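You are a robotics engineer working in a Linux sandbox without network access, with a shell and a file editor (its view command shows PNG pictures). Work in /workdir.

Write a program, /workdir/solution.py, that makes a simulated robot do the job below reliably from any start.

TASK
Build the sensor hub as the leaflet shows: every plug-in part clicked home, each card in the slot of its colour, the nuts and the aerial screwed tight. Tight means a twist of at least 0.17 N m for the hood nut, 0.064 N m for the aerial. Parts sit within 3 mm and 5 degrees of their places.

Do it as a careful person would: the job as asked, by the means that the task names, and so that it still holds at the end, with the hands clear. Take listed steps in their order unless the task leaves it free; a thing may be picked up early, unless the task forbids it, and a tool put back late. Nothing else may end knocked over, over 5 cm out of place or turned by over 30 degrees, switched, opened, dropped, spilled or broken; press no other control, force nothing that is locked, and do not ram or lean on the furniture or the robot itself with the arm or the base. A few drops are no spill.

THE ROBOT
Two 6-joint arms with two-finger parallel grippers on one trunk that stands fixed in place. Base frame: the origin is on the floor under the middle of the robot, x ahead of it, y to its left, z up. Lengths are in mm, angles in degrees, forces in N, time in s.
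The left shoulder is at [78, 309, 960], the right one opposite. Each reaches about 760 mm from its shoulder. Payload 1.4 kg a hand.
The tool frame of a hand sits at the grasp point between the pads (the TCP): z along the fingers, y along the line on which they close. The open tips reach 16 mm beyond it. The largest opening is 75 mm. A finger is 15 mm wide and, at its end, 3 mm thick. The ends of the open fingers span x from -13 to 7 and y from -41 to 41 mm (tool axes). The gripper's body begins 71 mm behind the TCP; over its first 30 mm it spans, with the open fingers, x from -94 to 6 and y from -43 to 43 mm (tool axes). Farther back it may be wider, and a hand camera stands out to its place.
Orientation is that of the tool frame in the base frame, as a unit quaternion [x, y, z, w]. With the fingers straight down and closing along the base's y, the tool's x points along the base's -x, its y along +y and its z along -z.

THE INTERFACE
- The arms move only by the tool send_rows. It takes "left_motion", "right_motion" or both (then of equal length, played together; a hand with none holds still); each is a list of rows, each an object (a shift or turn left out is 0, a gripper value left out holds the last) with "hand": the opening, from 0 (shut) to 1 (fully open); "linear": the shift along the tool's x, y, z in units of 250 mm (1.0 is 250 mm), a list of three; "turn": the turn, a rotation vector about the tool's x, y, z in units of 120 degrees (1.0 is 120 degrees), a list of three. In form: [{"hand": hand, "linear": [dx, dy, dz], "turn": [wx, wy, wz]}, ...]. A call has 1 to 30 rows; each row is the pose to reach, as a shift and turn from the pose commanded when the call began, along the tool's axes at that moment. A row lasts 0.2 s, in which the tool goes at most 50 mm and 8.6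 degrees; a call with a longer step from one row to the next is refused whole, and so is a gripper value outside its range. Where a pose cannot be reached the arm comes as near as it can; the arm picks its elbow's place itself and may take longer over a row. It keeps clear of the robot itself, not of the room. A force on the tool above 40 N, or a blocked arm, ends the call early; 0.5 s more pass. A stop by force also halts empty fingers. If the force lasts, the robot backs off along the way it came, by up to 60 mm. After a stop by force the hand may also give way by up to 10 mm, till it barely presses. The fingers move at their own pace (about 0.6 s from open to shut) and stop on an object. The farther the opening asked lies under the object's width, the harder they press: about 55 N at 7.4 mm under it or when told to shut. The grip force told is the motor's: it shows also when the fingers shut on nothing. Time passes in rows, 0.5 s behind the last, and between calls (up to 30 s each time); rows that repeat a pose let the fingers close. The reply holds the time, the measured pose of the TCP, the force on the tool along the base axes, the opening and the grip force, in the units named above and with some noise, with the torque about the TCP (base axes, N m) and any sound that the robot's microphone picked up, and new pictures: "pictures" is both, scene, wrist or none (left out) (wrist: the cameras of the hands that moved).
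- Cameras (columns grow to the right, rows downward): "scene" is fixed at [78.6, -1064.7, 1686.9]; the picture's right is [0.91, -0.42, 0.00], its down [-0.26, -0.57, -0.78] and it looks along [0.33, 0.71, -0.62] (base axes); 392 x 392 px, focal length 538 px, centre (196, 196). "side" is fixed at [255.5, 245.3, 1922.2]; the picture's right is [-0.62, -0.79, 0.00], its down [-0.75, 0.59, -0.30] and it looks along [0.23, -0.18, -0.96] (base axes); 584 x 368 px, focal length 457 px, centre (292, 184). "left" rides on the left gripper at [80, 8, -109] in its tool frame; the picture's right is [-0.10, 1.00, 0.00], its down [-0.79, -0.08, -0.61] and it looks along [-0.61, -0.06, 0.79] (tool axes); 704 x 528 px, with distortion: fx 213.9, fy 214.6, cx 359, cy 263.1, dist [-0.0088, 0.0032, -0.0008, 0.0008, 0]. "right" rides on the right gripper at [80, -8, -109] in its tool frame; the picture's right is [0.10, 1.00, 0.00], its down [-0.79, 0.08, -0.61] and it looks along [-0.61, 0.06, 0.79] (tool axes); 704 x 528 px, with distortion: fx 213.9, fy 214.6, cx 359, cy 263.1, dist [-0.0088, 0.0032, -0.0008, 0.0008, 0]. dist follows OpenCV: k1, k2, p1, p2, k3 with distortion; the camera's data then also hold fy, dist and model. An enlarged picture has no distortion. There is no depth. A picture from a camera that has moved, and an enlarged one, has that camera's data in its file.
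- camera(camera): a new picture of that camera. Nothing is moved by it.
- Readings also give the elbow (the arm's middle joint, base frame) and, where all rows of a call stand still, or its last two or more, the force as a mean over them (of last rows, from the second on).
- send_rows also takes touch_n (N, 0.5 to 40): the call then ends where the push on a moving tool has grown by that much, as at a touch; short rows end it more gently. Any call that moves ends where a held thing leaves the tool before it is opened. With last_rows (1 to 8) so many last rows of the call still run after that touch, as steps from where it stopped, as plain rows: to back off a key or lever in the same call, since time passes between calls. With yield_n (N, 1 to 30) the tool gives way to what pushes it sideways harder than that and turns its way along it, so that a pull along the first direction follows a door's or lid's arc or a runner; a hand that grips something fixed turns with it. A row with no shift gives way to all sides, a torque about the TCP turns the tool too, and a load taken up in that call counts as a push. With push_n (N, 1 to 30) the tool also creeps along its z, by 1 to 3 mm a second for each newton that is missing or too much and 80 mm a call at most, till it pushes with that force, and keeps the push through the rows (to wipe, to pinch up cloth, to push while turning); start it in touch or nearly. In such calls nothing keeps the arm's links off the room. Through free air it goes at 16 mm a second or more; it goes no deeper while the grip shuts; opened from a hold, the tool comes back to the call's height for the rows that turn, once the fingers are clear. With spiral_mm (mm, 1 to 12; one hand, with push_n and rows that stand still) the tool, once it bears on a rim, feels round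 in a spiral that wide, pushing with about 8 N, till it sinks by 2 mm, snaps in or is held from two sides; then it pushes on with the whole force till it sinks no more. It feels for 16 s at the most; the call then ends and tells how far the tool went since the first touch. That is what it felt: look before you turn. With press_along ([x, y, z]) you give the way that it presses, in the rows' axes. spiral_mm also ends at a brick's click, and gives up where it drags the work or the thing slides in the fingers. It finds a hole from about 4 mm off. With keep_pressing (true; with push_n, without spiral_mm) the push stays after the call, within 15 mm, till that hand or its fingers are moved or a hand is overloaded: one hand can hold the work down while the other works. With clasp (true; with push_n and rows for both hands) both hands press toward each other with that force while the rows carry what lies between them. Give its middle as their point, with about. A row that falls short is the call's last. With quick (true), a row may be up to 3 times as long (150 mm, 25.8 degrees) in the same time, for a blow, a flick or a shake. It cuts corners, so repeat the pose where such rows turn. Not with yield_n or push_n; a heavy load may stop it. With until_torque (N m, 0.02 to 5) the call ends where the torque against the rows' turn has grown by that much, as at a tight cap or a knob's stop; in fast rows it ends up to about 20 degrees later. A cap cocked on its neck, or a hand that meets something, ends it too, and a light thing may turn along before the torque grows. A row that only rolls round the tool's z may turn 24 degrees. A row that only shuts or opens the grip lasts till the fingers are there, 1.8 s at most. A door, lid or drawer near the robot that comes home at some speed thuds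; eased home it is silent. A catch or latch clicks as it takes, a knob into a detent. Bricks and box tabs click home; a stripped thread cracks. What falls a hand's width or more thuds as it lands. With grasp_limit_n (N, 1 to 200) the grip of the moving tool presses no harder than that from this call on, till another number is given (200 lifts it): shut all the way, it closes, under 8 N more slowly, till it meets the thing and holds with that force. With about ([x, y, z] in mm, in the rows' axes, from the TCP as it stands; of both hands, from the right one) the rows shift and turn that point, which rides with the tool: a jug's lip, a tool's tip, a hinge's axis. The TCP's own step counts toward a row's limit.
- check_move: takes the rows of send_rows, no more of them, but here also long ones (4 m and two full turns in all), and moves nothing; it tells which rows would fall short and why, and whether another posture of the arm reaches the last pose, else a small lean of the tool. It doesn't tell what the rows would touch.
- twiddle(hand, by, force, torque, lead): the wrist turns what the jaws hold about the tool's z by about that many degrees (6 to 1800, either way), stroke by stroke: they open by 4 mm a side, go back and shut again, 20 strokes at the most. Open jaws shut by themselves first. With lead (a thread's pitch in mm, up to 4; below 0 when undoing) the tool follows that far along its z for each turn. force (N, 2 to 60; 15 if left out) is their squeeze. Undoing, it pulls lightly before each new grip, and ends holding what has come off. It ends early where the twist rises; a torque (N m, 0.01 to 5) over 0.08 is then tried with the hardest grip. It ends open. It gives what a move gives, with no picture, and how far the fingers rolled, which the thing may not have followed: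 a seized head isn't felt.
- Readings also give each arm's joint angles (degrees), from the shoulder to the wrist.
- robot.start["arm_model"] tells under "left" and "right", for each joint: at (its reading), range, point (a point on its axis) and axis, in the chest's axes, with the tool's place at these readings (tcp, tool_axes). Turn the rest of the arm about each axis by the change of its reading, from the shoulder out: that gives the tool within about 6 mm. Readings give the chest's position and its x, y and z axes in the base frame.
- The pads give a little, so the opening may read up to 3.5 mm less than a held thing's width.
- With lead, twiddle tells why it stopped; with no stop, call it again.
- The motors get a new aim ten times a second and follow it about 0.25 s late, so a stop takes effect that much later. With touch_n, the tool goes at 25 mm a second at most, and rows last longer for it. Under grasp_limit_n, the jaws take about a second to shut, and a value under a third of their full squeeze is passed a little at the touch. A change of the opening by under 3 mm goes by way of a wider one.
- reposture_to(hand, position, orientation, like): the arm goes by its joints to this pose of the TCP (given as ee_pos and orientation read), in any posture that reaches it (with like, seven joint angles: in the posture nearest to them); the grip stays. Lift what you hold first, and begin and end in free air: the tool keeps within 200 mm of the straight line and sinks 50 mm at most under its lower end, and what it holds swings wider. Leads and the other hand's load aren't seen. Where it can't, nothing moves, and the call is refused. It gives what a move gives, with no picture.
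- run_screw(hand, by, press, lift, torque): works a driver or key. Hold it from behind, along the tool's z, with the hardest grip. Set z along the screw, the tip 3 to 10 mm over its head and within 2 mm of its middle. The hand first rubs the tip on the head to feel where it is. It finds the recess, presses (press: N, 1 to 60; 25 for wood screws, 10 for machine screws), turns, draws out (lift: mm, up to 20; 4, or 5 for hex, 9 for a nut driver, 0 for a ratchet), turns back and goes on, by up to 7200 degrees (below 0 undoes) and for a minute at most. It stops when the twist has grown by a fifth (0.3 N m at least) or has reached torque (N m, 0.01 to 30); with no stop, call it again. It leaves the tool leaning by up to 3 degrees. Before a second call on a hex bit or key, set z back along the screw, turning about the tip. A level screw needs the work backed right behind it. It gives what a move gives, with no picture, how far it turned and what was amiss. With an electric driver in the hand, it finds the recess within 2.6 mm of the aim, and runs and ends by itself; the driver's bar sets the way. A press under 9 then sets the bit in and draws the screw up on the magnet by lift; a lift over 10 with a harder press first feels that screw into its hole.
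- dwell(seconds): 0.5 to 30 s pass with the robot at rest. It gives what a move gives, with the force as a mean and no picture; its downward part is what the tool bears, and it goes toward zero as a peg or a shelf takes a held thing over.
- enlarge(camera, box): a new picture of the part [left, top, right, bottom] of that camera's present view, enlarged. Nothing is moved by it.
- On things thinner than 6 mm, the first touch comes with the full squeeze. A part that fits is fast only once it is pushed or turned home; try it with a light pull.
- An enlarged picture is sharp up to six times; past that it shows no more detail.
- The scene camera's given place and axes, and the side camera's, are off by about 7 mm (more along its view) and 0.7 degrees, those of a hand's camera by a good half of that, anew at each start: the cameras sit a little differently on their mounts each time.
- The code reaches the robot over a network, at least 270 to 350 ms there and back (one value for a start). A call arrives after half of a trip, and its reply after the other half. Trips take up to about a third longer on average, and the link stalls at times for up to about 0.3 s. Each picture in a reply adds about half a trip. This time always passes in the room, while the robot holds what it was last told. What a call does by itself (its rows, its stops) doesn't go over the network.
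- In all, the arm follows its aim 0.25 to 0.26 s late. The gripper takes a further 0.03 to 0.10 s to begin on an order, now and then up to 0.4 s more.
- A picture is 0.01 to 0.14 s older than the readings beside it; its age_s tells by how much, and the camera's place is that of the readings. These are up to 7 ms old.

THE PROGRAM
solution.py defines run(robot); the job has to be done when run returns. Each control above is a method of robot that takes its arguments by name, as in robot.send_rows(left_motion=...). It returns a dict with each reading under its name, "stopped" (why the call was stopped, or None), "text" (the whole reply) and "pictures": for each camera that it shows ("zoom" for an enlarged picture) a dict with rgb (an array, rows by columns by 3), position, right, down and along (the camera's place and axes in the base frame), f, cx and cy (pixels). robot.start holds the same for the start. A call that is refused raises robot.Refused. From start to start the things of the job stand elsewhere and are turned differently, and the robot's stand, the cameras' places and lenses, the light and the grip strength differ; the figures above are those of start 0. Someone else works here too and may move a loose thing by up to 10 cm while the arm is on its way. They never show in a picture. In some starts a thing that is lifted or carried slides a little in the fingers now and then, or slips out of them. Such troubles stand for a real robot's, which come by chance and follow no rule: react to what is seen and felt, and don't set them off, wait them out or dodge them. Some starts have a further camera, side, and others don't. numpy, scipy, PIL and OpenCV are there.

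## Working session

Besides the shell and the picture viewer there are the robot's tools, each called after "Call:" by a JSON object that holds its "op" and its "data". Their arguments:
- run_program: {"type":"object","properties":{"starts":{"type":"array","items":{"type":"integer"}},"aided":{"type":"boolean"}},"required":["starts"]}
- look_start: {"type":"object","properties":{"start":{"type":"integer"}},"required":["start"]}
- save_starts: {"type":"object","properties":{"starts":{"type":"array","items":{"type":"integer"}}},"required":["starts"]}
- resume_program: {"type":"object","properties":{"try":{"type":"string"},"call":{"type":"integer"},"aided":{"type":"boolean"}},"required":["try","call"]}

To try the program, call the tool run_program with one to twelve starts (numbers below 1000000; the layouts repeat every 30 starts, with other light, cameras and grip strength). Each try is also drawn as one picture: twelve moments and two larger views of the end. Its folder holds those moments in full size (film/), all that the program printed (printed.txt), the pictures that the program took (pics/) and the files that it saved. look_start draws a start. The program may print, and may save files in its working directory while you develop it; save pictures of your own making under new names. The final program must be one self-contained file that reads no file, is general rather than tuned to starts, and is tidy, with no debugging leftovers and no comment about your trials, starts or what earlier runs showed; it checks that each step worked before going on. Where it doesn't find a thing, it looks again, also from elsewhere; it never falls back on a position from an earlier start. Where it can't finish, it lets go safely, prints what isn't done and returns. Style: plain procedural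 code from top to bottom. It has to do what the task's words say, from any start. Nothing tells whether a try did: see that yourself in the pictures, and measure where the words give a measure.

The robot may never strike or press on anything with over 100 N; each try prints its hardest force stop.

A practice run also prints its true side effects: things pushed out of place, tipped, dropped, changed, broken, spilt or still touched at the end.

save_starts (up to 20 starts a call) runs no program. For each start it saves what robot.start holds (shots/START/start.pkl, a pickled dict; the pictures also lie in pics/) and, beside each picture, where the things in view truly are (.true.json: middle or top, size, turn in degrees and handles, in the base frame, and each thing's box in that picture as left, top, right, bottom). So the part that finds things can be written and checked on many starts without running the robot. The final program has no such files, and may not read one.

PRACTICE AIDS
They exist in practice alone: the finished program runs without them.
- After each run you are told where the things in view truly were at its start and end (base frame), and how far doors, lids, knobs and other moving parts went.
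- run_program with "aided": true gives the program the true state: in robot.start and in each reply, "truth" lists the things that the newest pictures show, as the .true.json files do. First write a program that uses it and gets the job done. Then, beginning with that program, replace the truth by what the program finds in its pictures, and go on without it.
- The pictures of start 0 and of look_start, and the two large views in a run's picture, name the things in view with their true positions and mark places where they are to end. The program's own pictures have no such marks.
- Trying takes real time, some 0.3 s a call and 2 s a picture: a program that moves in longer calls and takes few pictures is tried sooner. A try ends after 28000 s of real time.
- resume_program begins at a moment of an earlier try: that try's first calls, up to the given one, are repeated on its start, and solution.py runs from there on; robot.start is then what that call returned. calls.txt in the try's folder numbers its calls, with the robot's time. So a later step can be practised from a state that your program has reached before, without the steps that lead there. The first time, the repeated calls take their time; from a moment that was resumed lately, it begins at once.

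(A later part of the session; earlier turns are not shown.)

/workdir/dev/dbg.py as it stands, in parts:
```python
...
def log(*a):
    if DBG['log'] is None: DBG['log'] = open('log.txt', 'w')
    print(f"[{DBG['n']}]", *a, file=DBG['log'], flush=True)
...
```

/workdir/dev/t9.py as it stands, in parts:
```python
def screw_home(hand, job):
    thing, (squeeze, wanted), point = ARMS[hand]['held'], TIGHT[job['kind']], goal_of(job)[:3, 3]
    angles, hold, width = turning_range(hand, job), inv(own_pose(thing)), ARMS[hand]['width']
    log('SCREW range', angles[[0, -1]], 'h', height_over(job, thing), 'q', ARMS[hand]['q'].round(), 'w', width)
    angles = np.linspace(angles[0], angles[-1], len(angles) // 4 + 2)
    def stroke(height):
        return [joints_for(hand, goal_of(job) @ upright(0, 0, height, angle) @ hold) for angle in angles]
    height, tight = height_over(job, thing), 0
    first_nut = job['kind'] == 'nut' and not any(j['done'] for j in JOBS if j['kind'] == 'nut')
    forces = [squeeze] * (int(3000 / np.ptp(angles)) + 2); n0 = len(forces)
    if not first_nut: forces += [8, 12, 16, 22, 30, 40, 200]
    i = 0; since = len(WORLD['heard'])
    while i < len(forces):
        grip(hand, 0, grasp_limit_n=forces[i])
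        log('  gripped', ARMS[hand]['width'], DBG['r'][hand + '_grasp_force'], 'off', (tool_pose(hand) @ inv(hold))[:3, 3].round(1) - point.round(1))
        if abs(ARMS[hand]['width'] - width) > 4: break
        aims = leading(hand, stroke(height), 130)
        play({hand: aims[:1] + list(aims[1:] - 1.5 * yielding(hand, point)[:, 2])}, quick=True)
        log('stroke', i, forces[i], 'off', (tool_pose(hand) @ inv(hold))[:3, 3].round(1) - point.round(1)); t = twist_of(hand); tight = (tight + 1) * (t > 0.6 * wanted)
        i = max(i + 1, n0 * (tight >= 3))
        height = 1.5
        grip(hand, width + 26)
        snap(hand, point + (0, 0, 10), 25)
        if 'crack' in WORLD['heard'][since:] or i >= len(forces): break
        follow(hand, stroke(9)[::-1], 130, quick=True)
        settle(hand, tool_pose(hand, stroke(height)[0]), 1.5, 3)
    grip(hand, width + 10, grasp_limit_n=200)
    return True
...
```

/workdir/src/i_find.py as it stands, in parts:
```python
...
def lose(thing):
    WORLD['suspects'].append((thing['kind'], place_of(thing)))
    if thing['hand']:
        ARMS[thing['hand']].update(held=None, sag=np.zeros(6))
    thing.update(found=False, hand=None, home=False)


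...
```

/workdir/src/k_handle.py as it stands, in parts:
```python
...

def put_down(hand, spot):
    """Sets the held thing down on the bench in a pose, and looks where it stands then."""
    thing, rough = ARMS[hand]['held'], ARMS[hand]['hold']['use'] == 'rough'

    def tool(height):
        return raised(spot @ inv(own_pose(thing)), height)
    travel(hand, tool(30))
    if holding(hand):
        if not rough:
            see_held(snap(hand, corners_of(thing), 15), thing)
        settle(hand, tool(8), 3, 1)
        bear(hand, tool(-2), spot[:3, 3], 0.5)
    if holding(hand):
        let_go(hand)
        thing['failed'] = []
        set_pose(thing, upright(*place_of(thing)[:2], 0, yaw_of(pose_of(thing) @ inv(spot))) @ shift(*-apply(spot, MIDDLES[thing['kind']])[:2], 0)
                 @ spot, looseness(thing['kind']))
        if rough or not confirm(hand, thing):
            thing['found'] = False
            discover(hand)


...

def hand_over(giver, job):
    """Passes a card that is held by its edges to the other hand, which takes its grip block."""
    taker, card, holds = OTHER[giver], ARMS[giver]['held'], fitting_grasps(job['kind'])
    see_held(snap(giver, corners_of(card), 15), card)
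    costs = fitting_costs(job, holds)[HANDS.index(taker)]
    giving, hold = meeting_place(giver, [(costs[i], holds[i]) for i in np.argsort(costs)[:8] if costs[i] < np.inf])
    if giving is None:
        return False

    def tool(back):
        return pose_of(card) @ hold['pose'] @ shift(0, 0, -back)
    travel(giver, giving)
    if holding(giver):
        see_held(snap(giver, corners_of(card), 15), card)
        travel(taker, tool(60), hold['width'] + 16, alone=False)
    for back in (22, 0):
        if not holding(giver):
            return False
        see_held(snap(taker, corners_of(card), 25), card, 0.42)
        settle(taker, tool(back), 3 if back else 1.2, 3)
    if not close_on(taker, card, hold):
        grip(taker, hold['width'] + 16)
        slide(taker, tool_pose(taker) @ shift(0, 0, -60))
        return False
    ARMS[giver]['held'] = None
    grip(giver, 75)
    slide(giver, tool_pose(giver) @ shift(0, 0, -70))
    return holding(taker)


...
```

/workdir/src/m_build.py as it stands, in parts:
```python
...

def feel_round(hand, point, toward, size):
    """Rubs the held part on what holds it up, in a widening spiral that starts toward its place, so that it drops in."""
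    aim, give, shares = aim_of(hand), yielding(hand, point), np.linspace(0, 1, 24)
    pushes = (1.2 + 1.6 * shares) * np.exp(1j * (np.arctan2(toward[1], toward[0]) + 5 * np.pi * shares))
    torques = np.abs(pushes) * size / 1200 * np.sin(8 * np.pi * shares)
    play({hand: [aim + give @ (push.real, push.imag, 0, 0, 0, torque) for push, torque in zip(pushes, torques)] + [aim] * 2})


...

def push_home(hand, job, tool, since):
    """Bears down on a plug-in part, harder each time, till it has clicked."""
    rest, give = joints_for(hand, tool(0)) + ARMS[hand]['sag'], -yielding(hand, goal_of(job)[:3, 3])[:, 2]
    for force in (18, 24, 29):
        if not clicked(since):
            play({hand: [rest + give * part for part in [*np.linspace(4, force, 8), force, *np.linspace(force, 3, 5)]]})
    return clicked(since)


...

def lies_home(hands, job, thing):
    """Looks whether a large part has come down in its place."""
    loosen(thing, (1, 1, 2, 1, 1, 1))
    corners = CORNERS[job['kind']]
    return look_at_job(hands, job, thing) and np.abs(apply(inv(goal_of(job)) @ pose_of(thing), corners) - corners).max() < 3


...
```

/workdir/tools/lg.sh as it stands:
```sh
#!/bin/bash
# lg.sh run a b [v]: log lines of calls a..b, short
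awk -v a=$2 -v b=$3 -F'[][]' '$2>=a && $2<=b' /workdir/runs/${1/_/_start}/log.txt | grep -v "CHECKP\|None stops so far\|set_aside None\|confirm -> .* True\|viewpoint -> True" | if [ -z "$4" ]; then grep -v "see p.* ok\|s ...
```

```bash
cd /workdir; W=330 tools/lg.sh 023_127 296 300 | cut -c1-330;  grep -a "^\[46[23]\]" runs/023_start127/log.txt | cut -c1-400; cat > tools/sc.sh <<'E'
#!/bin/bash
grep -a "SCREW\|stroke\|twist_of\|heard\|enter\|gripped\|   >" /workdir/runs/${1/_/_start}/log.txt | grep -av "None stops so far" | sed 's/  */ /g; s/\[ /[/g; s/\. / /g; s/ \]/]/g' | awk '/gripped/{g=$3" "$4; next} /stroke/{s=$3"/"$4; z=$8; next} /twist_of/{t=$0; sub(/.*T\[/,"",t); split(t,T,/[],]/); w=$0; sub(/.* w /,"",w); printf "%s g%s z%s tw%s Tz%s w%s; ", s,g,z,$5,T[3],w; next} {print "\n" substr($0,1,110)}'; echo
E
chmod +x tools/sc.sh; for s in 120 125 126; do tools/sc.sh 023_$s | grep -av "^$"; done
```

```text
[296] t606 settle -> [1.3 0.2 0.3] F[-2 -1 1]
[297] gripped 22.9 15.7 off [-0.5 1.2 -1.8]
[298] > send_rows stopped in row 15 (right hand): the held thing left the tool
[298] stroke 9 16 off [8.7 -17.1 0.8]
[298] t612 twist_of -> 5.94 lag [1.9 -4.6 7.9 -2.1 -4 34.3] F[-2 -1 0] T[0.01, 0.0, 0.01] z [452.3 -117.9 842.4] w 10.0 g 0.1
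[462]   gripped 14.6 34.0 off [-1.5 -1.1  0.7]
[463]    > send_rows stopped in row 11 (right hand): the held thing left the tool; the commanded pose is now the measured one stopped in row 11 (right hand): the held thing left the tool; the commanded pose is now the measured one
[463] stroke 19 40 off [17.   2.3  2.4]
[463] t960   twist_of -> 18.25 lag [ -2.6 -16.4  30.2  -9.3  -1.6 104.9] F[-3. -3. -1.] T[-0.05, -0.01, -0.02] z [458.3 -51.6 850.1] w 0.1 g 45.6
[198] t420 enter -> hood False [-1.5 14.3 11.9 2.8 0.4 -1.2]
[208] t441 enter -> hood False [-2.3 14.6 11.9 2.9 0.2 -0.7]
[218] t461 enter -> hood False [2.1 3 6 1.7 -1.7 1]
[226] t473 enter -> hood True [0.6 -0.9 -0.2 0 0.3 -0.1]
[270] t563 enter -> nut True [-0.1 1.1 10 -0 0.9 -170]
[270] SCREW range [185 -50] h 10.036982024981398 q [18 28 100 49 91 116.] w 22.6
0/16 g22.6 17.7 z7] tw0.02 Tz 0.05 w21.9 g 14.3; 1/16 g23.6 13.1 z1.3] tw0.00 Tz 0.08 w22.2 g 13.2; 2/16 g23.0 11.0 z0.6] tw0.07 Tz 0.05 w22.2 g 15.3; 3/16 g23.2 10.6 z2.2] tw0.04 Tz 0.06 w22.2 g 14.9; 4/16 g23.1 10.7 z1.1] tw0.04 Tz 0.03 w22.4 g 12.5; 5/16 g23.1 10.5 z1.3] tw0.02 Tz 0.06 w22.4 g 15.1; 6/16 g23.1 14.9 z2.3] tw0.02 Tz 0.06 w22.4 g 11.0; 7/16 g23.4 10.6 z1.1] tw0.00 Tz 0.04 w22.2 g 11.9; 8/16 g22.7 14.9 z0.7] tw0.04 Tz 0.05 w22.2 g 11.3; 9/16 g22.9 14.8 z1.1] tw0.06 Tz 0.04 w22.3 g 10.2; 10/16 g23.2 10.5 z0.7] tw0.00 Tz -0.01 w0.0 g 11.3; 11/16 g22.4 14.9 z0.9] tw0.18 Tz 0.22 w23.2 g 14.3; 
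[349] > send_rows stopped in row 12 (left hand): the held thing left the tool; the commanded pose is now the m
12/16 g22.5 9.3 z3.3] tw13.93 Tz 0.0 w10.7 g 0.0; 13/16 g22.5 15.5 z0.9] tw0.11 Tz 0.09 w22.8 g 14.9; 
[381] t810 enter -> nut True [-1.3 2.4 9.7 -0.9 0.8 -164.8]
[381] SCREW range [195 -40] h 9.694185265191777 q [34 33 91 53 88 -112.] w 22.9
0/16 g22.9 18.4 z11.2] tw0.02 Tz 0.0 w22.9 g 18.0; 
[173] t356 enter -> hood True [-1 -0.1 0.3 0.4 0.1 -0]
[195] t406 enter -> nut True [-1.2 -0.1 8.1 0.2 0 124.9]
[195] SCREW range [125 -110] h 8.081952114502883 q [19 32 93 52 90 113.] w 23.2
0/16 g23.5 18.4 z7.3] tw0.08 Tz 0.05 w23.5 g 18.4; 1/16 g23.4 15.6 z0.8] tw-0.01 Tz 0.1 w23.5 g 14.9; 2/16 g22.2 14.5 z0.1] tw-0.01 Tz 0.07 w22.2 g 15.4; 3/16 g23.4 14.8 z0.6] tw0.03 Tz 0.02 w22.5 g 15.8; 4/16 g23.1 14.0 z0.6] tw0.03 Tz 0.05 w22.6 g 15.7; 5/16 g22.9 14.4 z0.9] tw0.06 Tz 0.05 w22.2 g 11.1; 6/16 g23.0 15.2 z0.5] tw0.01 Tz 0.01 w22.2 g 11.1; 7/16 g22.8 14.8 z0.1] tw0.04 Tz 0.04 w22.4 g 10.5; 8/16 g23.1 14.5 z0.2] tw0.08 Tz 0.06 w22.5 g 10.2; 
[253] > send_rows stopped in row 15 (left hand): the held thing left the tool; the commanded pose is now the m
9/16 g23.3 15.0 z2.8] tw4.98 Tz -0.04 w3.9 g 0.1; 10/16 g23.1 15.6 z-0.1] tw0.12 Tz 0.19 w23.3 g 13.0; 11/16 g21.9 15.1 z0.3] tw0.13 Tz 0.18 w23.1 g 15.0; 12/16 g21.7 15.7 z0.4] tw0.13 Tz 0.15 w22.3 g 16.9; 13/16 g22.5 14.6 z0.3] tw0.15 Tz 0.14 w22.4 g 16.7; 
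[305] t651 enter -> nut True [-1.5 -0.6 7 0.2 -0.3 135.4]
[305] SCREW range [135 -100] h 6.998383102948878 q [32 30 96 50 90 -110.] w 21.3
0/16 g22.0 18.9 z6.4] tw0.06 Tz 0.03 w22.1 g 19.5; 1/16 g23.4 14.8 z0] tw-0.00 Tz 0.05 w22.0 g 9.7; 2/16 g23.2 10.1 z2.2] tw0.02 Tz 0.02 w22.0 g 10.5; 3/16 g22.6 13.9 z2] tw0.05 Tz 0.06 w22.3 g 10.0; 4/16 g23.3 13.8 z1.3] tw-0.02 Tz 0.05 w21.9 g 14.8; 5/16 g23.0 13.9 z2.2] tw-0.00 Tz 0.02 w22.0 g 15.2; 6/16 g23.1 13.5 z1.3] tw-0.04 Tz 0.04 w21.8 g 15.0; 7/16 g23.0 14.7 z1.8] tw0.03 Tz 0.05 w21.8 g 14.9; 8/16 g23.0 14.3 z0.8] tw0.05 Tz 0.02 w22.1 g 15.2; 
[366] > send_rows stopped in row 15 (right hand): the held thing left the tool; the commanded pose is now the 
9/16 g22.7 13.8 z-2.3] tw-0.05 Tz -0.01 w0.1 g 18.6; 
[374] > send_rows stopped in row 13 (right hand): the held thing left the tool; the commanded pose is now the 
10/16 g23.5 13.9 z0.6] tw12.98 Tz -0.02 w0.4 g 0.1; 
[381] > send_rows stopped in row 11 (right hand): the held thing left the tool; the commanded pose is now the 
11/16 g23.1 13.3 z2] tw17.38 Tz -0.01 w7.2 g 0.1; 
[388] > send_rows stopped in row 9 (right hand): the held thing left the tool; the commanded pose is now the m
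12/16 g22.9 12.6 z-0.8] tw23.39 Tz -0.04 w10.7 g 0.1; 14/8 g23.3 7.0 z-1.2] tw0.07 Tz 0.13 w24.3 g 10.7; 
[403] > send_rows stopped in row 15 (right hand): the held thing left the tool; the commanded pose is now the 
15/12 g23.3 13.5 z0.4] tw7.43 Tz -0.05 w0.2 g 0.0; 
[411] > send_rows stopped in row 11 (right hand): the held thing left the tool; the commanded pose is now the 
16/16 g23.1 13.4 z2.5] tw17.00 Tz -0.01 w5.6 g 0.0; 17/22 g23.0 21.1 z1.2] tw0.08 Tz 0.09 w22.5 g 23.4; 
[426] > send_rows stopped in row 12 (right hand): the held thing left the tool; the commanded pose is now the 
18/30 g22.6 27.3 z2.5] tw14.78 Tz -0.03 w0.0 g 43.4; 
[434] > send_rows stopped in row 10 (right hand): the held thing left the tool; the commanded pose is now the 
19/40 g22.4 38.2 z1.6] tw20.19 Tz 0.01 w0.0 g 0.0; 
[441] > send_rows stopped in row 12 (right hand): the held thing left the tool; the commanded pose is now the 
20/200 g22.1 56.1 z10] tw14.12 Tz -0.01 w0.0 g 41.8; 
[465] t987 enter -> aerial True [0.3 0.1 2.4 0.3 0.1 -114.8]
[465] SCREW range [245 5] h 2.419799929889905 q [37 35 88 54 90 -115.] w 14.6
0/12 g14.9 14.1 z1.9] tw0.07 Tz 0.04 w14.9 g 13.5; 
[175] t333 enter -> hood True [1.1 -1.1 0.7 -0 -0.1 -0.2]
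[198] t375 enter -> nut True [-1.2 -0.1 8.2 -0.1 0.2 -175]
[198] SCREW range [180 -55] h 8.167987693340706 q [16 30 96 52 89 116.] w 21.7
0/16 g22.2 18.0 z7] tw0.13 Tz 0.02 w22.2 g 18.6; 1/16 g23.1 15.7 z-0.1] tw0.05 Tz 0.08 w22.4 g 15.5; 2/16 g23.0 13.8 z0.2] tw0.08 Tz 0.04 w22.3 g 14.6; 3/16 g23.3 13.8 z-0.4] tw0.01 Tz -0.01 w22.4 g 12.9; 4/16 g23.4 13.0 z-0.6] tw0.07 Tz 0.07 w22.5 g 14.9; 5/16 g23.2 12.8 z0.5] tw0.07 Tz 0.05 w22.4 g 14.7; 6/16 g23.2 15.4 z-0.9] tw0.07 Tz 0.04 w22.3 g 15.3; 7/16 g23.2 13.1 z0.5] tw0.05 Tz 0.03 w22.3 g 14.9; 8/16 g23.1 12.0 z-0.7] tw0.10 Tz 0.03 w22.2 g 13.4; 9/16 g23.1 14.8 z1] tw0.05 Tz 0.03 w23.2 g 9.6; 
[261] > send_rows stopped in row 13 (left hand): the held thing left the tool; the commanded pose is now the m
10/16 g23.7 12.3 z2.1] tw13.59 Tz -0.02 w7.4 g 0.0; 
[268] > send_rows stopped in row 11 (left hand): the held thing left the tool; the commanded pose is now the m
11/16 g23.5 12.5 z0.7] tw17.54 Tz 0.05 w9.3 g 0.1; 
[276] > send_rows stopped in row 14 (left hand): the held thing left the tool; the commanded pose is now the m
12/16 g23.8 12.5 z1] tw10.54 Tz -0.04 w0.0 g 11.1; 
[352] t697 enter -> nut True [1 -0.1 9.1 0.4 0.4 -25.4]
[352] SCREW range [335 100] h 9.1499252730938 q [33 32 93 52 87 -113.] w 21.7
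0/16 g22.1 18.1 z7.5] tw0.00 Tz 0.04 w22.1 g 18.3; 1/16 g23.4 15.5 z0] tw-0.00 Tz 0.04 w22.0 g 14.1; 2/16 g23.3 14.6 z-1.2] tw0.10 Tz 0.09 w22.0 g 13.6; 3/16 g22.9 14.9 z-0.5] tw0.01 Tz 0.04 w22.2 g 14.6; 4/16 g23.1 14.1 z-0.3] tw0.07 Tz 0.04 w22.2 g 14.6; 5/16 g23.3 14.7 z-1.6] tw0.05 Tz 0.06 w22.1 g 13.3; 6/16 g23.1 14.2 z-0.8] tw-0.00 Tz 0.06 w21.8 g 14.3; 7/16 g23.3 14.6 z-0.1] tw-0.02 Tz 0.11 w21.7 g 14.6; 8/16 g23.5 15.1 z-0.2] tw0.05 Tz 0.03 w22.1 g 14.0; 
[410] > send_rows stopped in row 15 (right hand): the held thing left the tool; the commanded pose is now the 
9/16 g22.9 14.2 z-2.1] tw0.31 Tz -0.01 w6.8 g 0.1; 
[417] > send_rows stopped in row 9 (right hand): the held thing left the tool; the commanded pose is now the m
10/16 g23.4 12.5 z-1] tw24.13 Tz -0.01 w8.9 g 0.0; 
[424] > send_rows stopped in row 9 (right hand): the held thing left the tool; the commanded pose is now the m
11/16 g23.6 12.5 z-0.8] tw23.44 Tz -0.01 w8.6 g 0.1; 
[431] > send_rows stopped in row 8 (right hand): the held thing left the tool; the commanded pose is now the m
14/8 g23.4 11.0 z-1.5] tw25.58 Tz 0.04 w15.0 g 0.9; 
[439] > send_rows stopped in row 14 (right hand): the held thing left the tool; the commanded pose is now the 
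15/12 g23.1 11.8 z0.6] tw10.43 Tz 0.01 w11.9 g 0.0; 
[446] > send_rows stopped in row 11 (right hand): the held thing left the tool; the commanded pose is now the 
16/16 g23.3 15.2 z0.2] tw17.59 Tz -0.05 w7.0 g 0.1; 
[453] > send_rows stopped in row 9 (right hand): the held thing left the tool; the commanded pose is now the m
17/22 g23.1 20.9 z0.7] tw23.49 Tz 0.02 w0.0 g 0.0; 
[460] > send_rows stopped in row 9 (right hand): the held thing left the tool; the commanded pose is now the m
18/30 g23.1 25.8 z-1] tw22.56 Tz -0.01 w0.0 g 41.1; 
[467] > send_rows stopped in row 7 (right hand): the held thing left the tool; the commanded pose is now the m
19/40 g22.5 36.5 z-1.2] tw29.28 Tz -0.05 w0.0 g 40.3; 
[474] > send_rows stopped in row 12 (right hand): the held thing left the tool; the commanded pose is now the 
20/200 g21.9 52.3 z0.9] tw14.90 Tz -0.01 w0.0 g 41.3; 
[497] t997 enter -> aerial False [-2.4 3.2 5.5 -0.2 1 -119.9]
```

```bash
cd /workdir; cat tools/rv.py | head -30; ls runs/023_start127 | grep "jpg" | tr '\n' ' ' | cut -c300-; W=200 tools/lg.sh 023_127 186 204
```

```text
# rv.py out cols scale run:n ... : pictures with the first tried pose of recognise (cyan) and the logged fits
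import sys; sys.path.insert(0,'/workdir/tools'); from off import *
exec(HEAD); name,cols,k=sys.argv[1],int(sys.argv[2]),float(sys.argv[3]); ims=[]
for a in sys.argv[4:]:
    run,n=a.split(':'); raw=n.endswith('r'); n=int(n.rstrip('r')); run=sorted(glob.glob(f'/workdir/runs/{run.replace("_","_start")}'+('' if '_' in run else '*')))[0]; d=load(f'{run}/p{n:04d}')
    im=cv2.resize((255*(d['rgb']/255.)**(1/1.2)).astype('u1'),None,fx=k,fy=k,interpolation=cv2.INTER_AREA)
    todo=[(r['kind'],inv(r['camera'])@r['poses'][0],(0,255,255),[]) for r in d.get('recog',[]) if not r['ok']]+[(f['kind'],f['pose'],(255,0,255) if f['ok'] else (255,255,0),f['others']) for f in d['fits']]
    for kind,T,c,oth in [] if raw else todo:
        oth=[(SHAPES[x] if x else finger_shape(d['width']),P) for x,P,l in oth if x or l==9]
        for u in project(d,apply(T,outline(d,SHAPES[kind] if kind else finger_shape(d['width']),T,oth,4/k)[0]))*k: im[min(int(u[1]),im.shape[0]-1),min(int(u[0]),im.shape[1]-1)]=c
    cv2.putText(im,a,(3,14),0,.45,(255,255,0),1); ims.append(im)
out(name,tile(ims,cols))
 p0044.jpg p0045.jpg p0047.jpg p0049.jpg p0051.jpg p0053.jpg p0055.jpg p0060.jpg p0065.jpg p0067.jpg p0069.jpg p0074.jpg p0079.jpg p0082.jpg p0083.jpg p0085.jpg p0086.jpg p0098.jpg p0099.jpg p0102.jpg p0104.jpg p0112.jpg p0113.jpg p0115.jpg p0116.jpg p0118.jpg p0119.jpg p0128.jpg p0129.jpg p0137.jpg p0138.jpg p0143.jpg p0145.jpg p0154.jpg p0157.jpg p0159.jpg p0168.jpg p0170.jpg p0172.jpg p0173.jpg p0174.jpg p0175.jpg p0177.jpg p0179.jpg p0184.jpg p0186.jpg p0196.jpg p0204.jpg p0206.jpg p0207.jpg p0208.jpg p0210.jpg p0211.jpg p0213.jpg p0214.jpg p0216.jpg p0218.jpg p0221.jpg p0223.jpg p0224.jpg p0225.jpg p0227.jpg p0229.jpg p0234.jpg p0236.jpg p0246.jpg p0252.jpg p0258.jpg p0264.jpg p0270.jpg p0276.jpg p0282.jpg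 p0288.jpg p0294.jpg p0300.jpg p0308.jpg p0315.jpg p0322.jpg p0329.jpg p0337.jpg p0344.jpg p0351.jpg p0359.jpg p0366.jpg p0372.jpg p0374.jpg p0379.jpg p0381.jpg p0391.jpg p0397.jpg p0404.jpg p0410.jpg p0416.jpg p0422.jpg p0428.jpg p0434.jpg p0440.jpg p0447.jpg p0453.jpg p0459.jpg p0465.jpg p0472.jpg 
[191] t381 settle -> [2 3.5 0.9] F[-0 -0 -1]
[192] t384 bear -> [1.3 4.8 0.6] F[2 0 4]
[192] t384 enter -> nut True [-0.1 1.2 9.8 -0.1 -0.9 169.8]
[192] SCREW range [165 -70] h 9.823520213184565 q [17 33 92 55 90 116] w 23.1
[193] gripped 23.4 19.9 off [1.2 -0.1 9.8]
[194] stroke 0 16 off [2.2 1.5 10.3]
[194] t389 twist_of -> 0.02 lag [-0.3 -0.4 0.9 -0.3 -0.2 -0.5] F[3 -2 1] T[-0.01, 0.06, 0.05] z [451 149.1 851 ] w 23.4 g 19.8
[198] t396 settle -> [0.4 2.4 0.8] F[-1 1 0]
[199] gripped 14.7 15.9 off [5.1 0 1.5]
[202] t406 do_job -> nut DONE=True cpu 99
[202] t406 do_job ===== nut [125 0]
[204] see p204 l chassis NO sh 0.00 chi -1 srch 17 d [0.3 -0.1 -3.2 -0.1 0.2 0.2] sd [2.6 17.5 11.6 8.9 7.5 3 ] 0.1s
```

```bash
cd /workdir; export OMP_NUM_THREADS=1; python3 tools/rv.py a 4 0.5 023_127:186 023_127:196r 023_127:236 023_127:246r 023_127:252r 023_127:264r 023_127:288r 023_127:294r 023_127:300r 023_127:308r 023_127:351r 023_127:366r; sed -n '/nut/,+6p' src/c_models.py | head -50
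```

```text
    'nut': [rod(0, 0, (0, 11.5), 24, 'black', 20)],
    'aerial': [rod(0, 0, (0, 13.4), 15.2, 'gold'), rod(0, 0, (13.4, 28), 15.3, 'black'), rod(0, 0, (28, 34.5), 15.3, 'black', top=9.8),
               rod(0, 0, (34.5, 74), 9.8, 'black', top=8), rod(0, 0, (74, 76), 8, 'black', top=5)]}
CORNERS = {kind: np.concatenate([body['points'] for body in shape]) for kind, shape in SHAPES.items()}
MIDDLES = {kind: (points.min(0) + points.max(0)) / 2 for kind, points in CORNERS.items()}
COUNTS = {'chassis': 1, 'board': 1, 'hood': 1, **{kind: len(PLACES[kind]) for kind in PLACES}, 'nut': 2, 'aerial': 1}
SYMMETRY = {'fuse': 180, 'nut': 20, 'aerial': 20}
```

View /workdir/v/a.png

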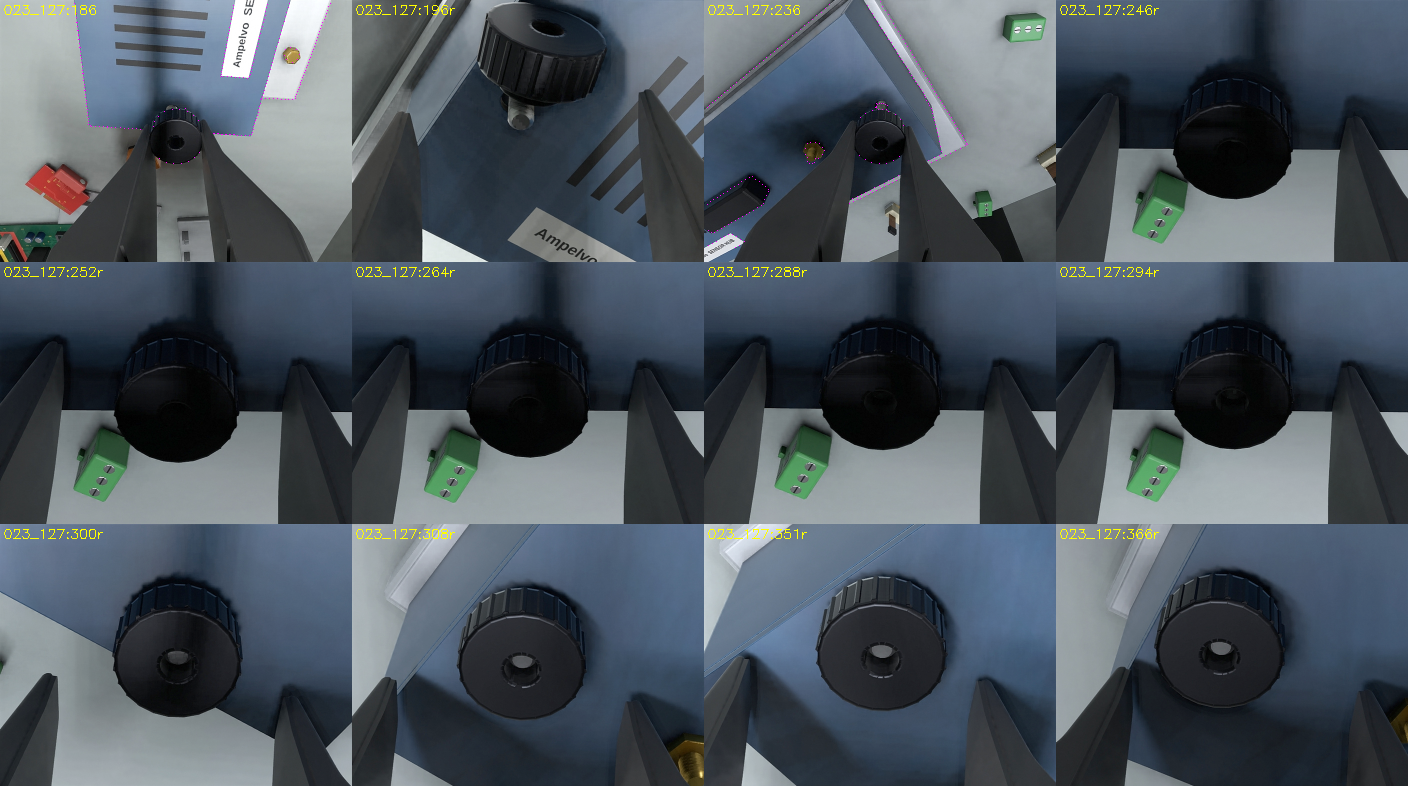

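```bash
cd /workdir; export OMP_NUM_THREADS=1; python3 tools/rv.py a 2 1 023_127:186 023_127:196r; W=200 tools/lg.sh 023_127 177 192 v; grep -n "POSTS\|PLATE =" src/c_models.py
```

```text
[177] see p177 l nut ok sh 0.72 chi 5 srch 6 d [0.5 -0.9 2.2 -3.3 -0.5 -0.5] sd [2.1 1 5.3 2.8 3 2.8] 0.1s
[178] t361 settle -> [1.7 -2.5 0.7] F[-2 1 0]
[179] see p179 l nut ok sh 0.67 chi 11 srch 46 d [-1.4 -0.8 1 3.1 3.9 1.3] sd [2.6 0.5 4.1 2.7 2.8 2.8] 0.2s
[180] t363 settle -> [0.8 -0.1 0.1] F[0 -0 1]
[181] t364 close_on -> True width 23.1 of 24.0
[182] t366 pick -> True width 23.1
[182] t366 line_up left nut goal [448.5 147.4 822 ] y-90.9 l0.1
[184] see p184 l hood ok sh 0.97 chi 7 srch 27 d [1.1 -0.2 1.1 -0.4 0.7 0 ] sd [0.7 0.8 1.6 0.4 0.5 0.4] 0.4s
[184] see p184 l chassis ok sh 0.74 chi 28 srch 20 d [0.7 -1.5 -3.2 -1 -0.2 -0.6] sd [0.7 1 2.3 0.4 0.3 0.3] 0.2s
[184] see p184 l nut ok sh 0.93 chi 4 srch 24 d [-0.8 -0.4 2.4 -0.7 3.8 0.3] sd [2.6 0.7 3.7 3.1 3.1 3.2] 0.1s
[185] t373 settle -> [1.7 -0.5 0.6] F[0 0 0]
[185] t373 line_up -> ['left'] [-0.8 -1.2 21.5 0.1 0.8 170.1] q[17 33 89 59 90 116]
[186] see p186 l hood ok sh 0.84 chi 4 srch 22 d [-0.2 0.2 0.8 -0.1 0.6 -0 ] sd [0.6 0.8 1.3 0.4 0.4 0.4] 0.3s
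[186] see p186 l chassis ok sh 0.95 chi 27 srch 18 d [-0.6 -0.7 -0.1 2.6 -0 0 ] sd [1.5 2.7 4.6 0.9 0.9 0.8] 0.2s
[186] see p186 l nut ok sh 0.72 chi 4 srch 24 d [0 0.4 -0.1 1.8 -2.1 -1.2] sd [2.3 0.7 4 3.1 3.5 3.3] 0.1s
[191] t381 settle -> [2 3.5 0.9] F[-0 -0 -1]
[192] t384 bear -> [1.3 4.8 0.6] F[2 0 4]
[192] t384 enter -> nut True [-0.1 1.2 9.8 -0.1 -0.9 169.8]
[192] SCREW range [165 -70] h 9.823520213184565 q [17 33 92 55 90 116] w 23.1
82:PLATE = 16.7
85:POSTS = [(-125, 24), (125, 24)]
104:            + [rod(x, y, (PLATE, PLATE + 63.6), 11.2, 'post', 6, phase=0.5) for x, y in POSTS]
105:            + [rod(x, y, (PLATE + 63.6, PLATE + 79.5), 6, 'post', 8) for x, y in POSTS])
112:            *[rod(x, 0, (65.5, 65.55), 5.8, 'black') for x, _ in POSTS]]
```

View /workdir/v/a.png

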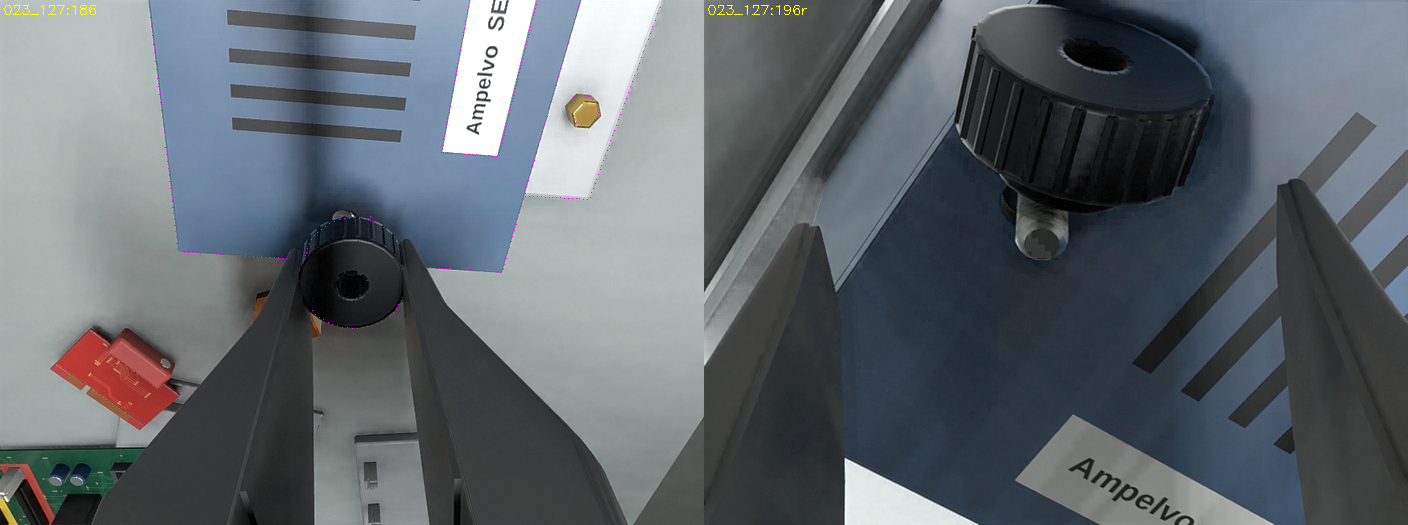

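```bash
cd /workdir; export OMP_NUM_THREADS=1; grep -a "borne\|eased\|over held\|left held" runs/020_start36/log.txt | cut -c1-120 | head; ls runs/020_start36/p02[2-5]*.jpg | tr '\n' ' ' | sed 's/runs.020_start36.//g'; python3 tools/rv.py a 3 0.66 020_36:229r 020_36:232r 023_127:179 023_125:$(grep -a "see.*nut ok" runs/023_start125/log.txt | sed -n 3p | sed 's/.*see p\([0-9]*\).*/\1/') 023_127:374 023_127:381
```

```text
[235] over held est [ 0.  -2.7 14.4 -0.1  0.5 80.1] F [ 1.  0. -0.] T [0.01, 0.0, 0.02] w 22.9 q [18.8 46.2 67.9 63.4 87
[238] borne held est [ 0.2  2.5  6.6  0.3 -0.3 79.7] F [3. 0. 3.] T [0.11, 0.05, -0.02] w 22.9 q [18.7 46.9 68.2 61.5 87
[241] eased held est [ 0.5  2.2  6.9  0.3 -0.2 79.6] F [ 0.  0. -0.] T [0.08, 0.03, -0.01] w 22.9 q [18.8 46.9 68.2 61.6
[264] left held est [ 0. -0. -0. -0. -0.  0.] F [-0. -0. -2.] T [-0.04, -0.03, 0.03] w 32.2 q [ 26.5  38.1  74.5  62.7  
[307] over held est [-1.5 -1.9 13.6 -0.2  0.7 40.1] F [ 2. -1. -1.] T [0.03, 0.0, -0.01] w 22.2 q [  51.2   64.3   33.8 
[310] borne held est [ 0.6 -0.9  8.4 -0.3 -0.2 39.7] F [ 2. -2.  3.] T [0.07, 0.11, -0.04] w 21.5 q [  51.1   63.2   37.
[313] eased held est [ 0.6 -0.9  9.6 -0.2 -0.3 39.7] F [-3.  4. -2.] T [-0.03, -0.03, 0.0] w 21.5 q [  51.1   63.    37.
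[336] left held est [-0.  0.  0. -0. -0. 40.] F [-4.  4. -1.] T [-0.18, -0.18, 0.04] w 31.4 q [  51.1   66.9   23.5   81
[359] over held est [ -0.5  -0.2  11.2  -0.1  -0.1 140.1] F [-0.  0.  0.] T [0.02, 0.02, -0.01] w 14.4 q [35.8 52.2 55.7
[362] borne held est [ -1.9  -1.    4.1   0.5  -0.  140.1] F [-4. -2.  2.] T [0.05, 0.0, 0.04] w 14.4 q [35.9 51.9 57.7 
p0221.jpg p0226.jpg p0228.jpg p0234.jpg p0235.jpg p0237.jpg p0238.jpg p0240.jpg p0241.jpg p0243.jpg p0244.jpg p0246.jpg p0247.jpg p0249.jpg p0250.jpg p0252.jpg p0253.jpg p0255.jpg p0256.jpg p0258.jpg p0259.jpg Traceback (most recent call last):
  File "/workdir/tools/rv.py", line 5, in <module>
    run,n=a.split(':'); raw=n.endswith('r'); n=int(n.rstrip('r')); run=sorted(glob.glob(f'/workdir/runs/{run.replace("_","_start")}'+('' if '_' in run else '*')))[0]; d=load(f'{run}/p{n:04d}')
                                                                                                                                                                         ~~~~^^^^^^^^^^^^^^^^^^^
  File "/workdir/tools/off.py", line 5, in load
    d = pickle.load(open(name + '.pkl', 'rb')); d['rgb'] = cv2.imread(name + '.png' if glob.glob(name+'.png') else name+'.jpg')[..., ::-1].copy(); return d
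                    ~~~~^^^^^^^^^^^^^^^^^^^^^
FileNotFoundError: [Errno 2] No such file or directory: '/workdir/runs/020_start36/p0229.pkl'
```

```bash
cd /workdir; export OMP_NUM_THREADS=1; python3 tools/rv.py a 3 0.66 020_36:235r 020_36:238r 023_127:179 020_36:259r 020_36:359r 020_36:362r
```

```text
(no output)
```

View /workdir/v/a.png

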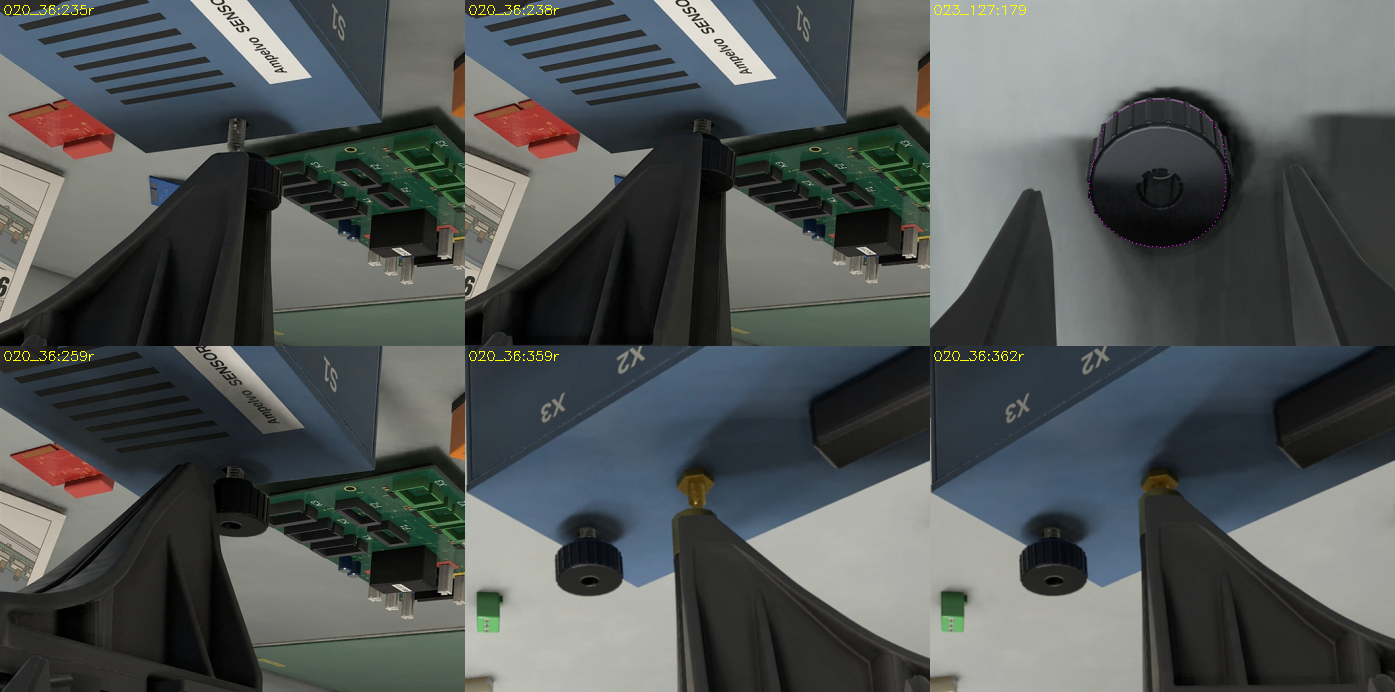

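```bash
cd /workdir; cat > tools/ev.py <<'E'
# ev.py run... : one compact line of events per run
import sys,re,glob
for a in sys.argv[1:]:
  for run in sorted(glob.glob('/workdir/runs/'+(a.replace('_','_start') if '_' in a else a+'_start*'))):
    out=[]; 
    for l in open(run+'/log.txt',errors='ignore'):
        m=re.match(r'\[(\d+)\] +(?:t(\d+) +)?(.*)',l)
        if not m:
            if 'Error' in l: out.append('CRASH:'+l.strip()[:60])
            continue
        n,t,s=m.groups(); w=s.split()
        if not w: continue
        if s.startswith('do_job ====='): out.append(f'\n  [{n}] t{t} {w[2].upper()}')
        elif s.startswith('do_job ->') and 'False' in s: out.append('**NOTDONE**')
        elif w[0]=='pick' and w[1]!='->': out.append(f'{w[2]}:{w[1][0]}{w[3][0]}{w[6][4:]}')
        elif s.startswith('pick -> False'): out[-1]+=f'!{n}'
        elif s.startswith('close_on -> False'): out[-1]+=f'(w{w[4]}/{w[6]})'
        elif w[0]=='put_down': out.append('>')
        elif w[0]=='hand_over' and w[1]=='->': out.append('H' if w[2]=='True' else f'H!{n}')
        elif w[0]=='lose': out.append(f'lose({w[1]})@{n}')
        elif w[0]=='drag' and w[1]=='->': out.append('DRAG'+re.sub(r' +',' ',s[7:]).split(' 7')[0].replace('[ ','[')+']')
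        elif w[0]=='line_up' and w[1]=='->' and w[2]=='[]': out.append(f'lineup!{n}')
        elif w[0]=='enter': out.append('E' if w[3]=='True' else f'e!{n}'+re.sub(r' +',' ',s[s.index('['):]).replace('[ ','[').rsplit(' ',3)[0][:16])
        elif w[0]=='push_home': out.append('P' if w[2]=='True' else f'p!{n}')
        elif w[0]=='lies_home': out.append('L' if w[2]=='True' else f'l!{n}')
        elif w[0]=='screw_home' and w[1]=='->': out.append('S' if w[2]=='True' else f's!{n}')
        elif w[0]=='feel_round': out.append('~')
        elif w[0]=='NOTE': out.append('{'+s[5:]+'}')
        elif w[0]=='>' and ('stopped' in s or 'pop' in s or 'thud' in s or 'crack' in s or 'reach' in s):
            k='force' if 'force' in s else 'left' if 'left the tool' in s else 'pop' if 'pop' in s else 'thud' if 'thud' in s else 'crack' if 'crack' in s else 'reach' if 'reach' in s else 'tq' if 'torque' in s or 'twist' in s else s[2:40]
            out.append(f'<{k}@{n}>')
        elif w[0]=='REFUSED': out.append(f'<REFUSED@{n}>')
        elif s.startswith('CHECKPOINT survey'): out.append(f'surveyed@{n}')
    s=' '.join(out)
    s=re.sub(r'\n  \[\d+\] t\d+ (\w+) \w+:[lr]f-?\d+ (~ )?E [PLS] ?(?=\n|$)',lambda m:' '+m.group(1).lower()+'✓ ',s)
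    print(run.split('/')[-1],s)
E
python3 tools/ev.py 023_7? | cut -c1-600
```

```text
023_start70 surveyed@50 relay:rf0 > relay:rf0 > fuse:rf10 > fuse:lf0 > terminal:rf0 > nut:rf0 > DRAG [433.3 -13.4] 
  [160] t317 BOARD relay:lf0 > board:lf36 > board:lf9 ~ e!217[3.4 4.8 6.3 E L  relay✓  relay✓ 
  [270] t548 RELAY relay:rf10 E p!291 E p!302 E P  fuse✓  fuse✓ 
  [345] t695 FLEX flex:rf0 lose(flex)@348!350 flex:rf36 > flex:lf0 E p!385 > flex:lf0 lose(flex)@396!397 lose(flex)@397 lose(flex)@397 lose(flex)@406 flex:lf0 E <force@439> P 
  [442] t918 FLEX flex:rf0 > flex:rf10 E P 
  [480] t988 FLEX lose(flex)@484
023_start71 surveyed@53 relay:rf0 > flex:rf0 > nut:rf0 > DRAG [423.1 -24.7]  board✓ 
  [145] t293 BLUE blue:lg1 H E P 
  [183] t381 YELLOW yellow:lg10 H ~ e!220[-3.5 -0.3 2.5 E P 
  [232] t489 RED red:lg1 H E P
023_start72 surveyed@50 relay:rf0 > relay:lf0 > flex:lf0 lose(flex)@82!84 terminal:rf10 > terminal:lf0 > nut:rf0 > DRAG [436.3 -18.3]  board✓  relay✓ 
  [204] t415 RELAY relay:lf36 e!222[2.5 4.3 6.8 E P  relay✓ 
  [250] t508 FUSE fuse:rf0 lose(fuse)@253!255 fuse:rf0 E p!273 E p!284 E p!295 E p!306 E P  fuse✓ 
  [338] t698 FLEX flex:rf10 > flex:rf10 E P  flex✓ 
  [397] t824 FLEX flex:rf20 > flex:rf0 E P 
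  [433] t892 FLEX flex:lf44!450 flex:rf44 > flex:rf0
023_start73 surveyed@53 red:lg1 > relay:lf36 > relay:rf10 > fuse:rf0 > nut:rf0 > nut:rf0 > DRAG [418.6 -18.7] 
  [160] t315 BOARD red:lg21 > board:lf30 > board:lf9 ~ e!216[3.6 4.3 6.5 E L 
  [229] t465 BLUE blue:lf26!237 blue:lc0(w0.0/32.0)!246 blue:lc20 lose(blue)@248!249 blue:lc0 > blue:lg1 H E P 
  [307] t622 YELLOW yellow:lf36 lose(yellow)@310!312 yellow:lf37 E P 
  [339] t688 RED red:lg20 H ~ e!375[-1.9 8.7 17.7 ~ e!385[-2.1 -2.5 -1.5 E P
023_start76 surveyed@52 flex:rf0 > terminal:rf0 > nut:rf0 > DRAG [429.1 -10.1]  board✓  relay✓ 
  [167] t338 RELAY relay:lf28 e!185[3.7 2.7 8. e!193[2.8 2.2 7. E P 
  [204] t406 RELAY relay:lf20 e!222[-2.4 -2.3 6.5 - E <send_rows stopped in row 11 (left hand@233> p!233 E p!245 E <force@252> p!255 > relay:rf28 lose(relay)@269!271 relay:rf28!280 relay:rf28 lose(relay)@282!283 relay:rf28 lose(relay)@291!292 relay:rf28 lose(relay)@302!304 <force@305> relay:rf28!316 relay:rf28 lineup!328 > relay:rf20 E p!353 e!361[-2.3 2.7 6.4 0. e!366[-2. 3.6 6.2 1. E p!376 E p!383 E p!391 E p!402 > relay:rf20 E P 
  [428] t848 FUSE fuse:rf0 E p!447 E p!458 e!464[-2.8 1.5 3.3 E p!475 E p!485 E p!496 E
023_start77 surveyed@50 relay:rf0 > relay:lf0 > flex:rf0 > terminal:rf0 > nut:lf0 > DRAG [411.3 -0.1] 
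  [141] t280 BOARD nut:lf0 > board:lf25 > board:lf0 ~ e!195[1.2 -0.2 5.4 E L 
  [208] t422 BLUE blue:lc0 > blue:lg2 H ~ e!259[-4.6 4.3 3.3 E P 
  [271] t564 YELLOW yellow:lg1 H <reach@307> ~ <reach@309> e!309[-7.5 -3.5 24.9 <reach@311> <reach@315> <reach@317> ~ <reach@319> e!319[-13.4 -7.2 23.1 <REFUSED@320> <reach@327> <reach@329> ~ <REFUSED@330> <reach@331> e!331[0.5 -4.7 19.8 <REFUSED@332> <reach@341> ~ <reach@343> e!343[-0.5 -0.6 19.8 <reach@348> <reach@350> <reach@352> <reach@354> <reach@356> <reach@358> ~ <reach@360> e!360[-7.6 -6.2 21.9 <reach@366> <reach@371> ~ e!373[0.5 9.8 22.1 <reach@382> ~ <reach@384> e!384[-11. -10.2 25.2 > <reach@388> <reach@390> lose(yellow)@398 yellow:rg27 > lose(yellow)@418 yellow:lg1 lose(yellow)@424
  [465] t898 RED red:lc36 > red:lg0 H <reach@510> <reach@512> <reach@516> ~ <reach@518> e!518[-10.6 -4.5 23.7
023_start78 surveyed@52 relay:lf0 > flex:rf10 lose(flex)@70!72 flex:lf0 > flex:rf0 > DRAG [576. 88.8] DRAG [575.9 88.6] DRAG [575.8 88.5] DRAG [575.8 88.4] DRAG [575.7 88.4] DRAG [575.7 88.4] DRAG [575.7 88.4] DRAG [575.7 88.4] DRAG [575.7 88.3] 
  [139] t357 BOARD board:lr51 > board:lf34 ~ e!192[2. 6.8 7.5 E L 
  [205] t498 RELAY lose(relay)@205 lose(relay)@205 lose(relay)@205 lose(flex)@208 lose(relay)@210 lose(relay)@210 lose(relay)@214 lose(relay)@214 lose(relay)@218 lose(relay)@218 lose(relay)@222 **NOTDONE** 
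  [222] t553 RELAY relay:lf36 E <force@238> P  relay✓ 
  [270] t642 FUSE lose(fuse)@270 lose(fuse)@270 lose(fuse)@274 lose(fuse)@274 lose(fuse)@280 lose(fuse)@280 lose(fuse)@289 lose(fuse)@289 lose(fuse)@295 lose(fuse)@295 **NOTDONE** 
  [295] t699 FUSE lose(fuse)@304 lose(fuse)@304 lose(fuse)@310 lose(fuse)@310 lose(fuse)@319 lose(fuse)@319 lose(fuse)@323 lose(fuse)@323 lose(fuse)@327 lose(fuse)@327 **NOTDONE**  flex✓  flex✓ 
  [364] t850 FLEX flex:rf51 lose(flex)@371!371 flex:rf51 lose(flex)@376!379 flex:rf44 e!397[32.4 -33.1 -19. e!404[12. -30.4 -21.7 e!412[-2.7 1.6 3.2 E <send_rows stopped in row 10 (right han@423> p!423 e!432[-3.2 -0. 1.6 E <send_rows stopped in row 10 (right han@443> p!443
023_start79 surveyed@54 relay:rf10 > fuse:rf0 > flex:lf0 > flex:rf0 > terminal:rf10 > nut:rr20 > <left@135> lose(nut)@137 DRAG [650.5 -77.1] DRAG [650.4 -77.2] DRAG [650.3 -77.3] relay:lf20 > relay:lf0 > DRAG [649.4 -76.6] DRAG [649.3 -76.6] DRAG [649.2 -76.6] DRAG [649.2 -76.7] DRAG [649.2 -76.7] DRAG [649.2 -76.7] 
  [202] t514 BOARD board:lf36 > board:rf8 > board:rf43 E L 
  [262] t641 BLUE blue:lg0 H E P 
  [301] t719 YELLOW yellow:lg1 H E P 
  [339] t798 RED red:lg28 H ~ E P
```

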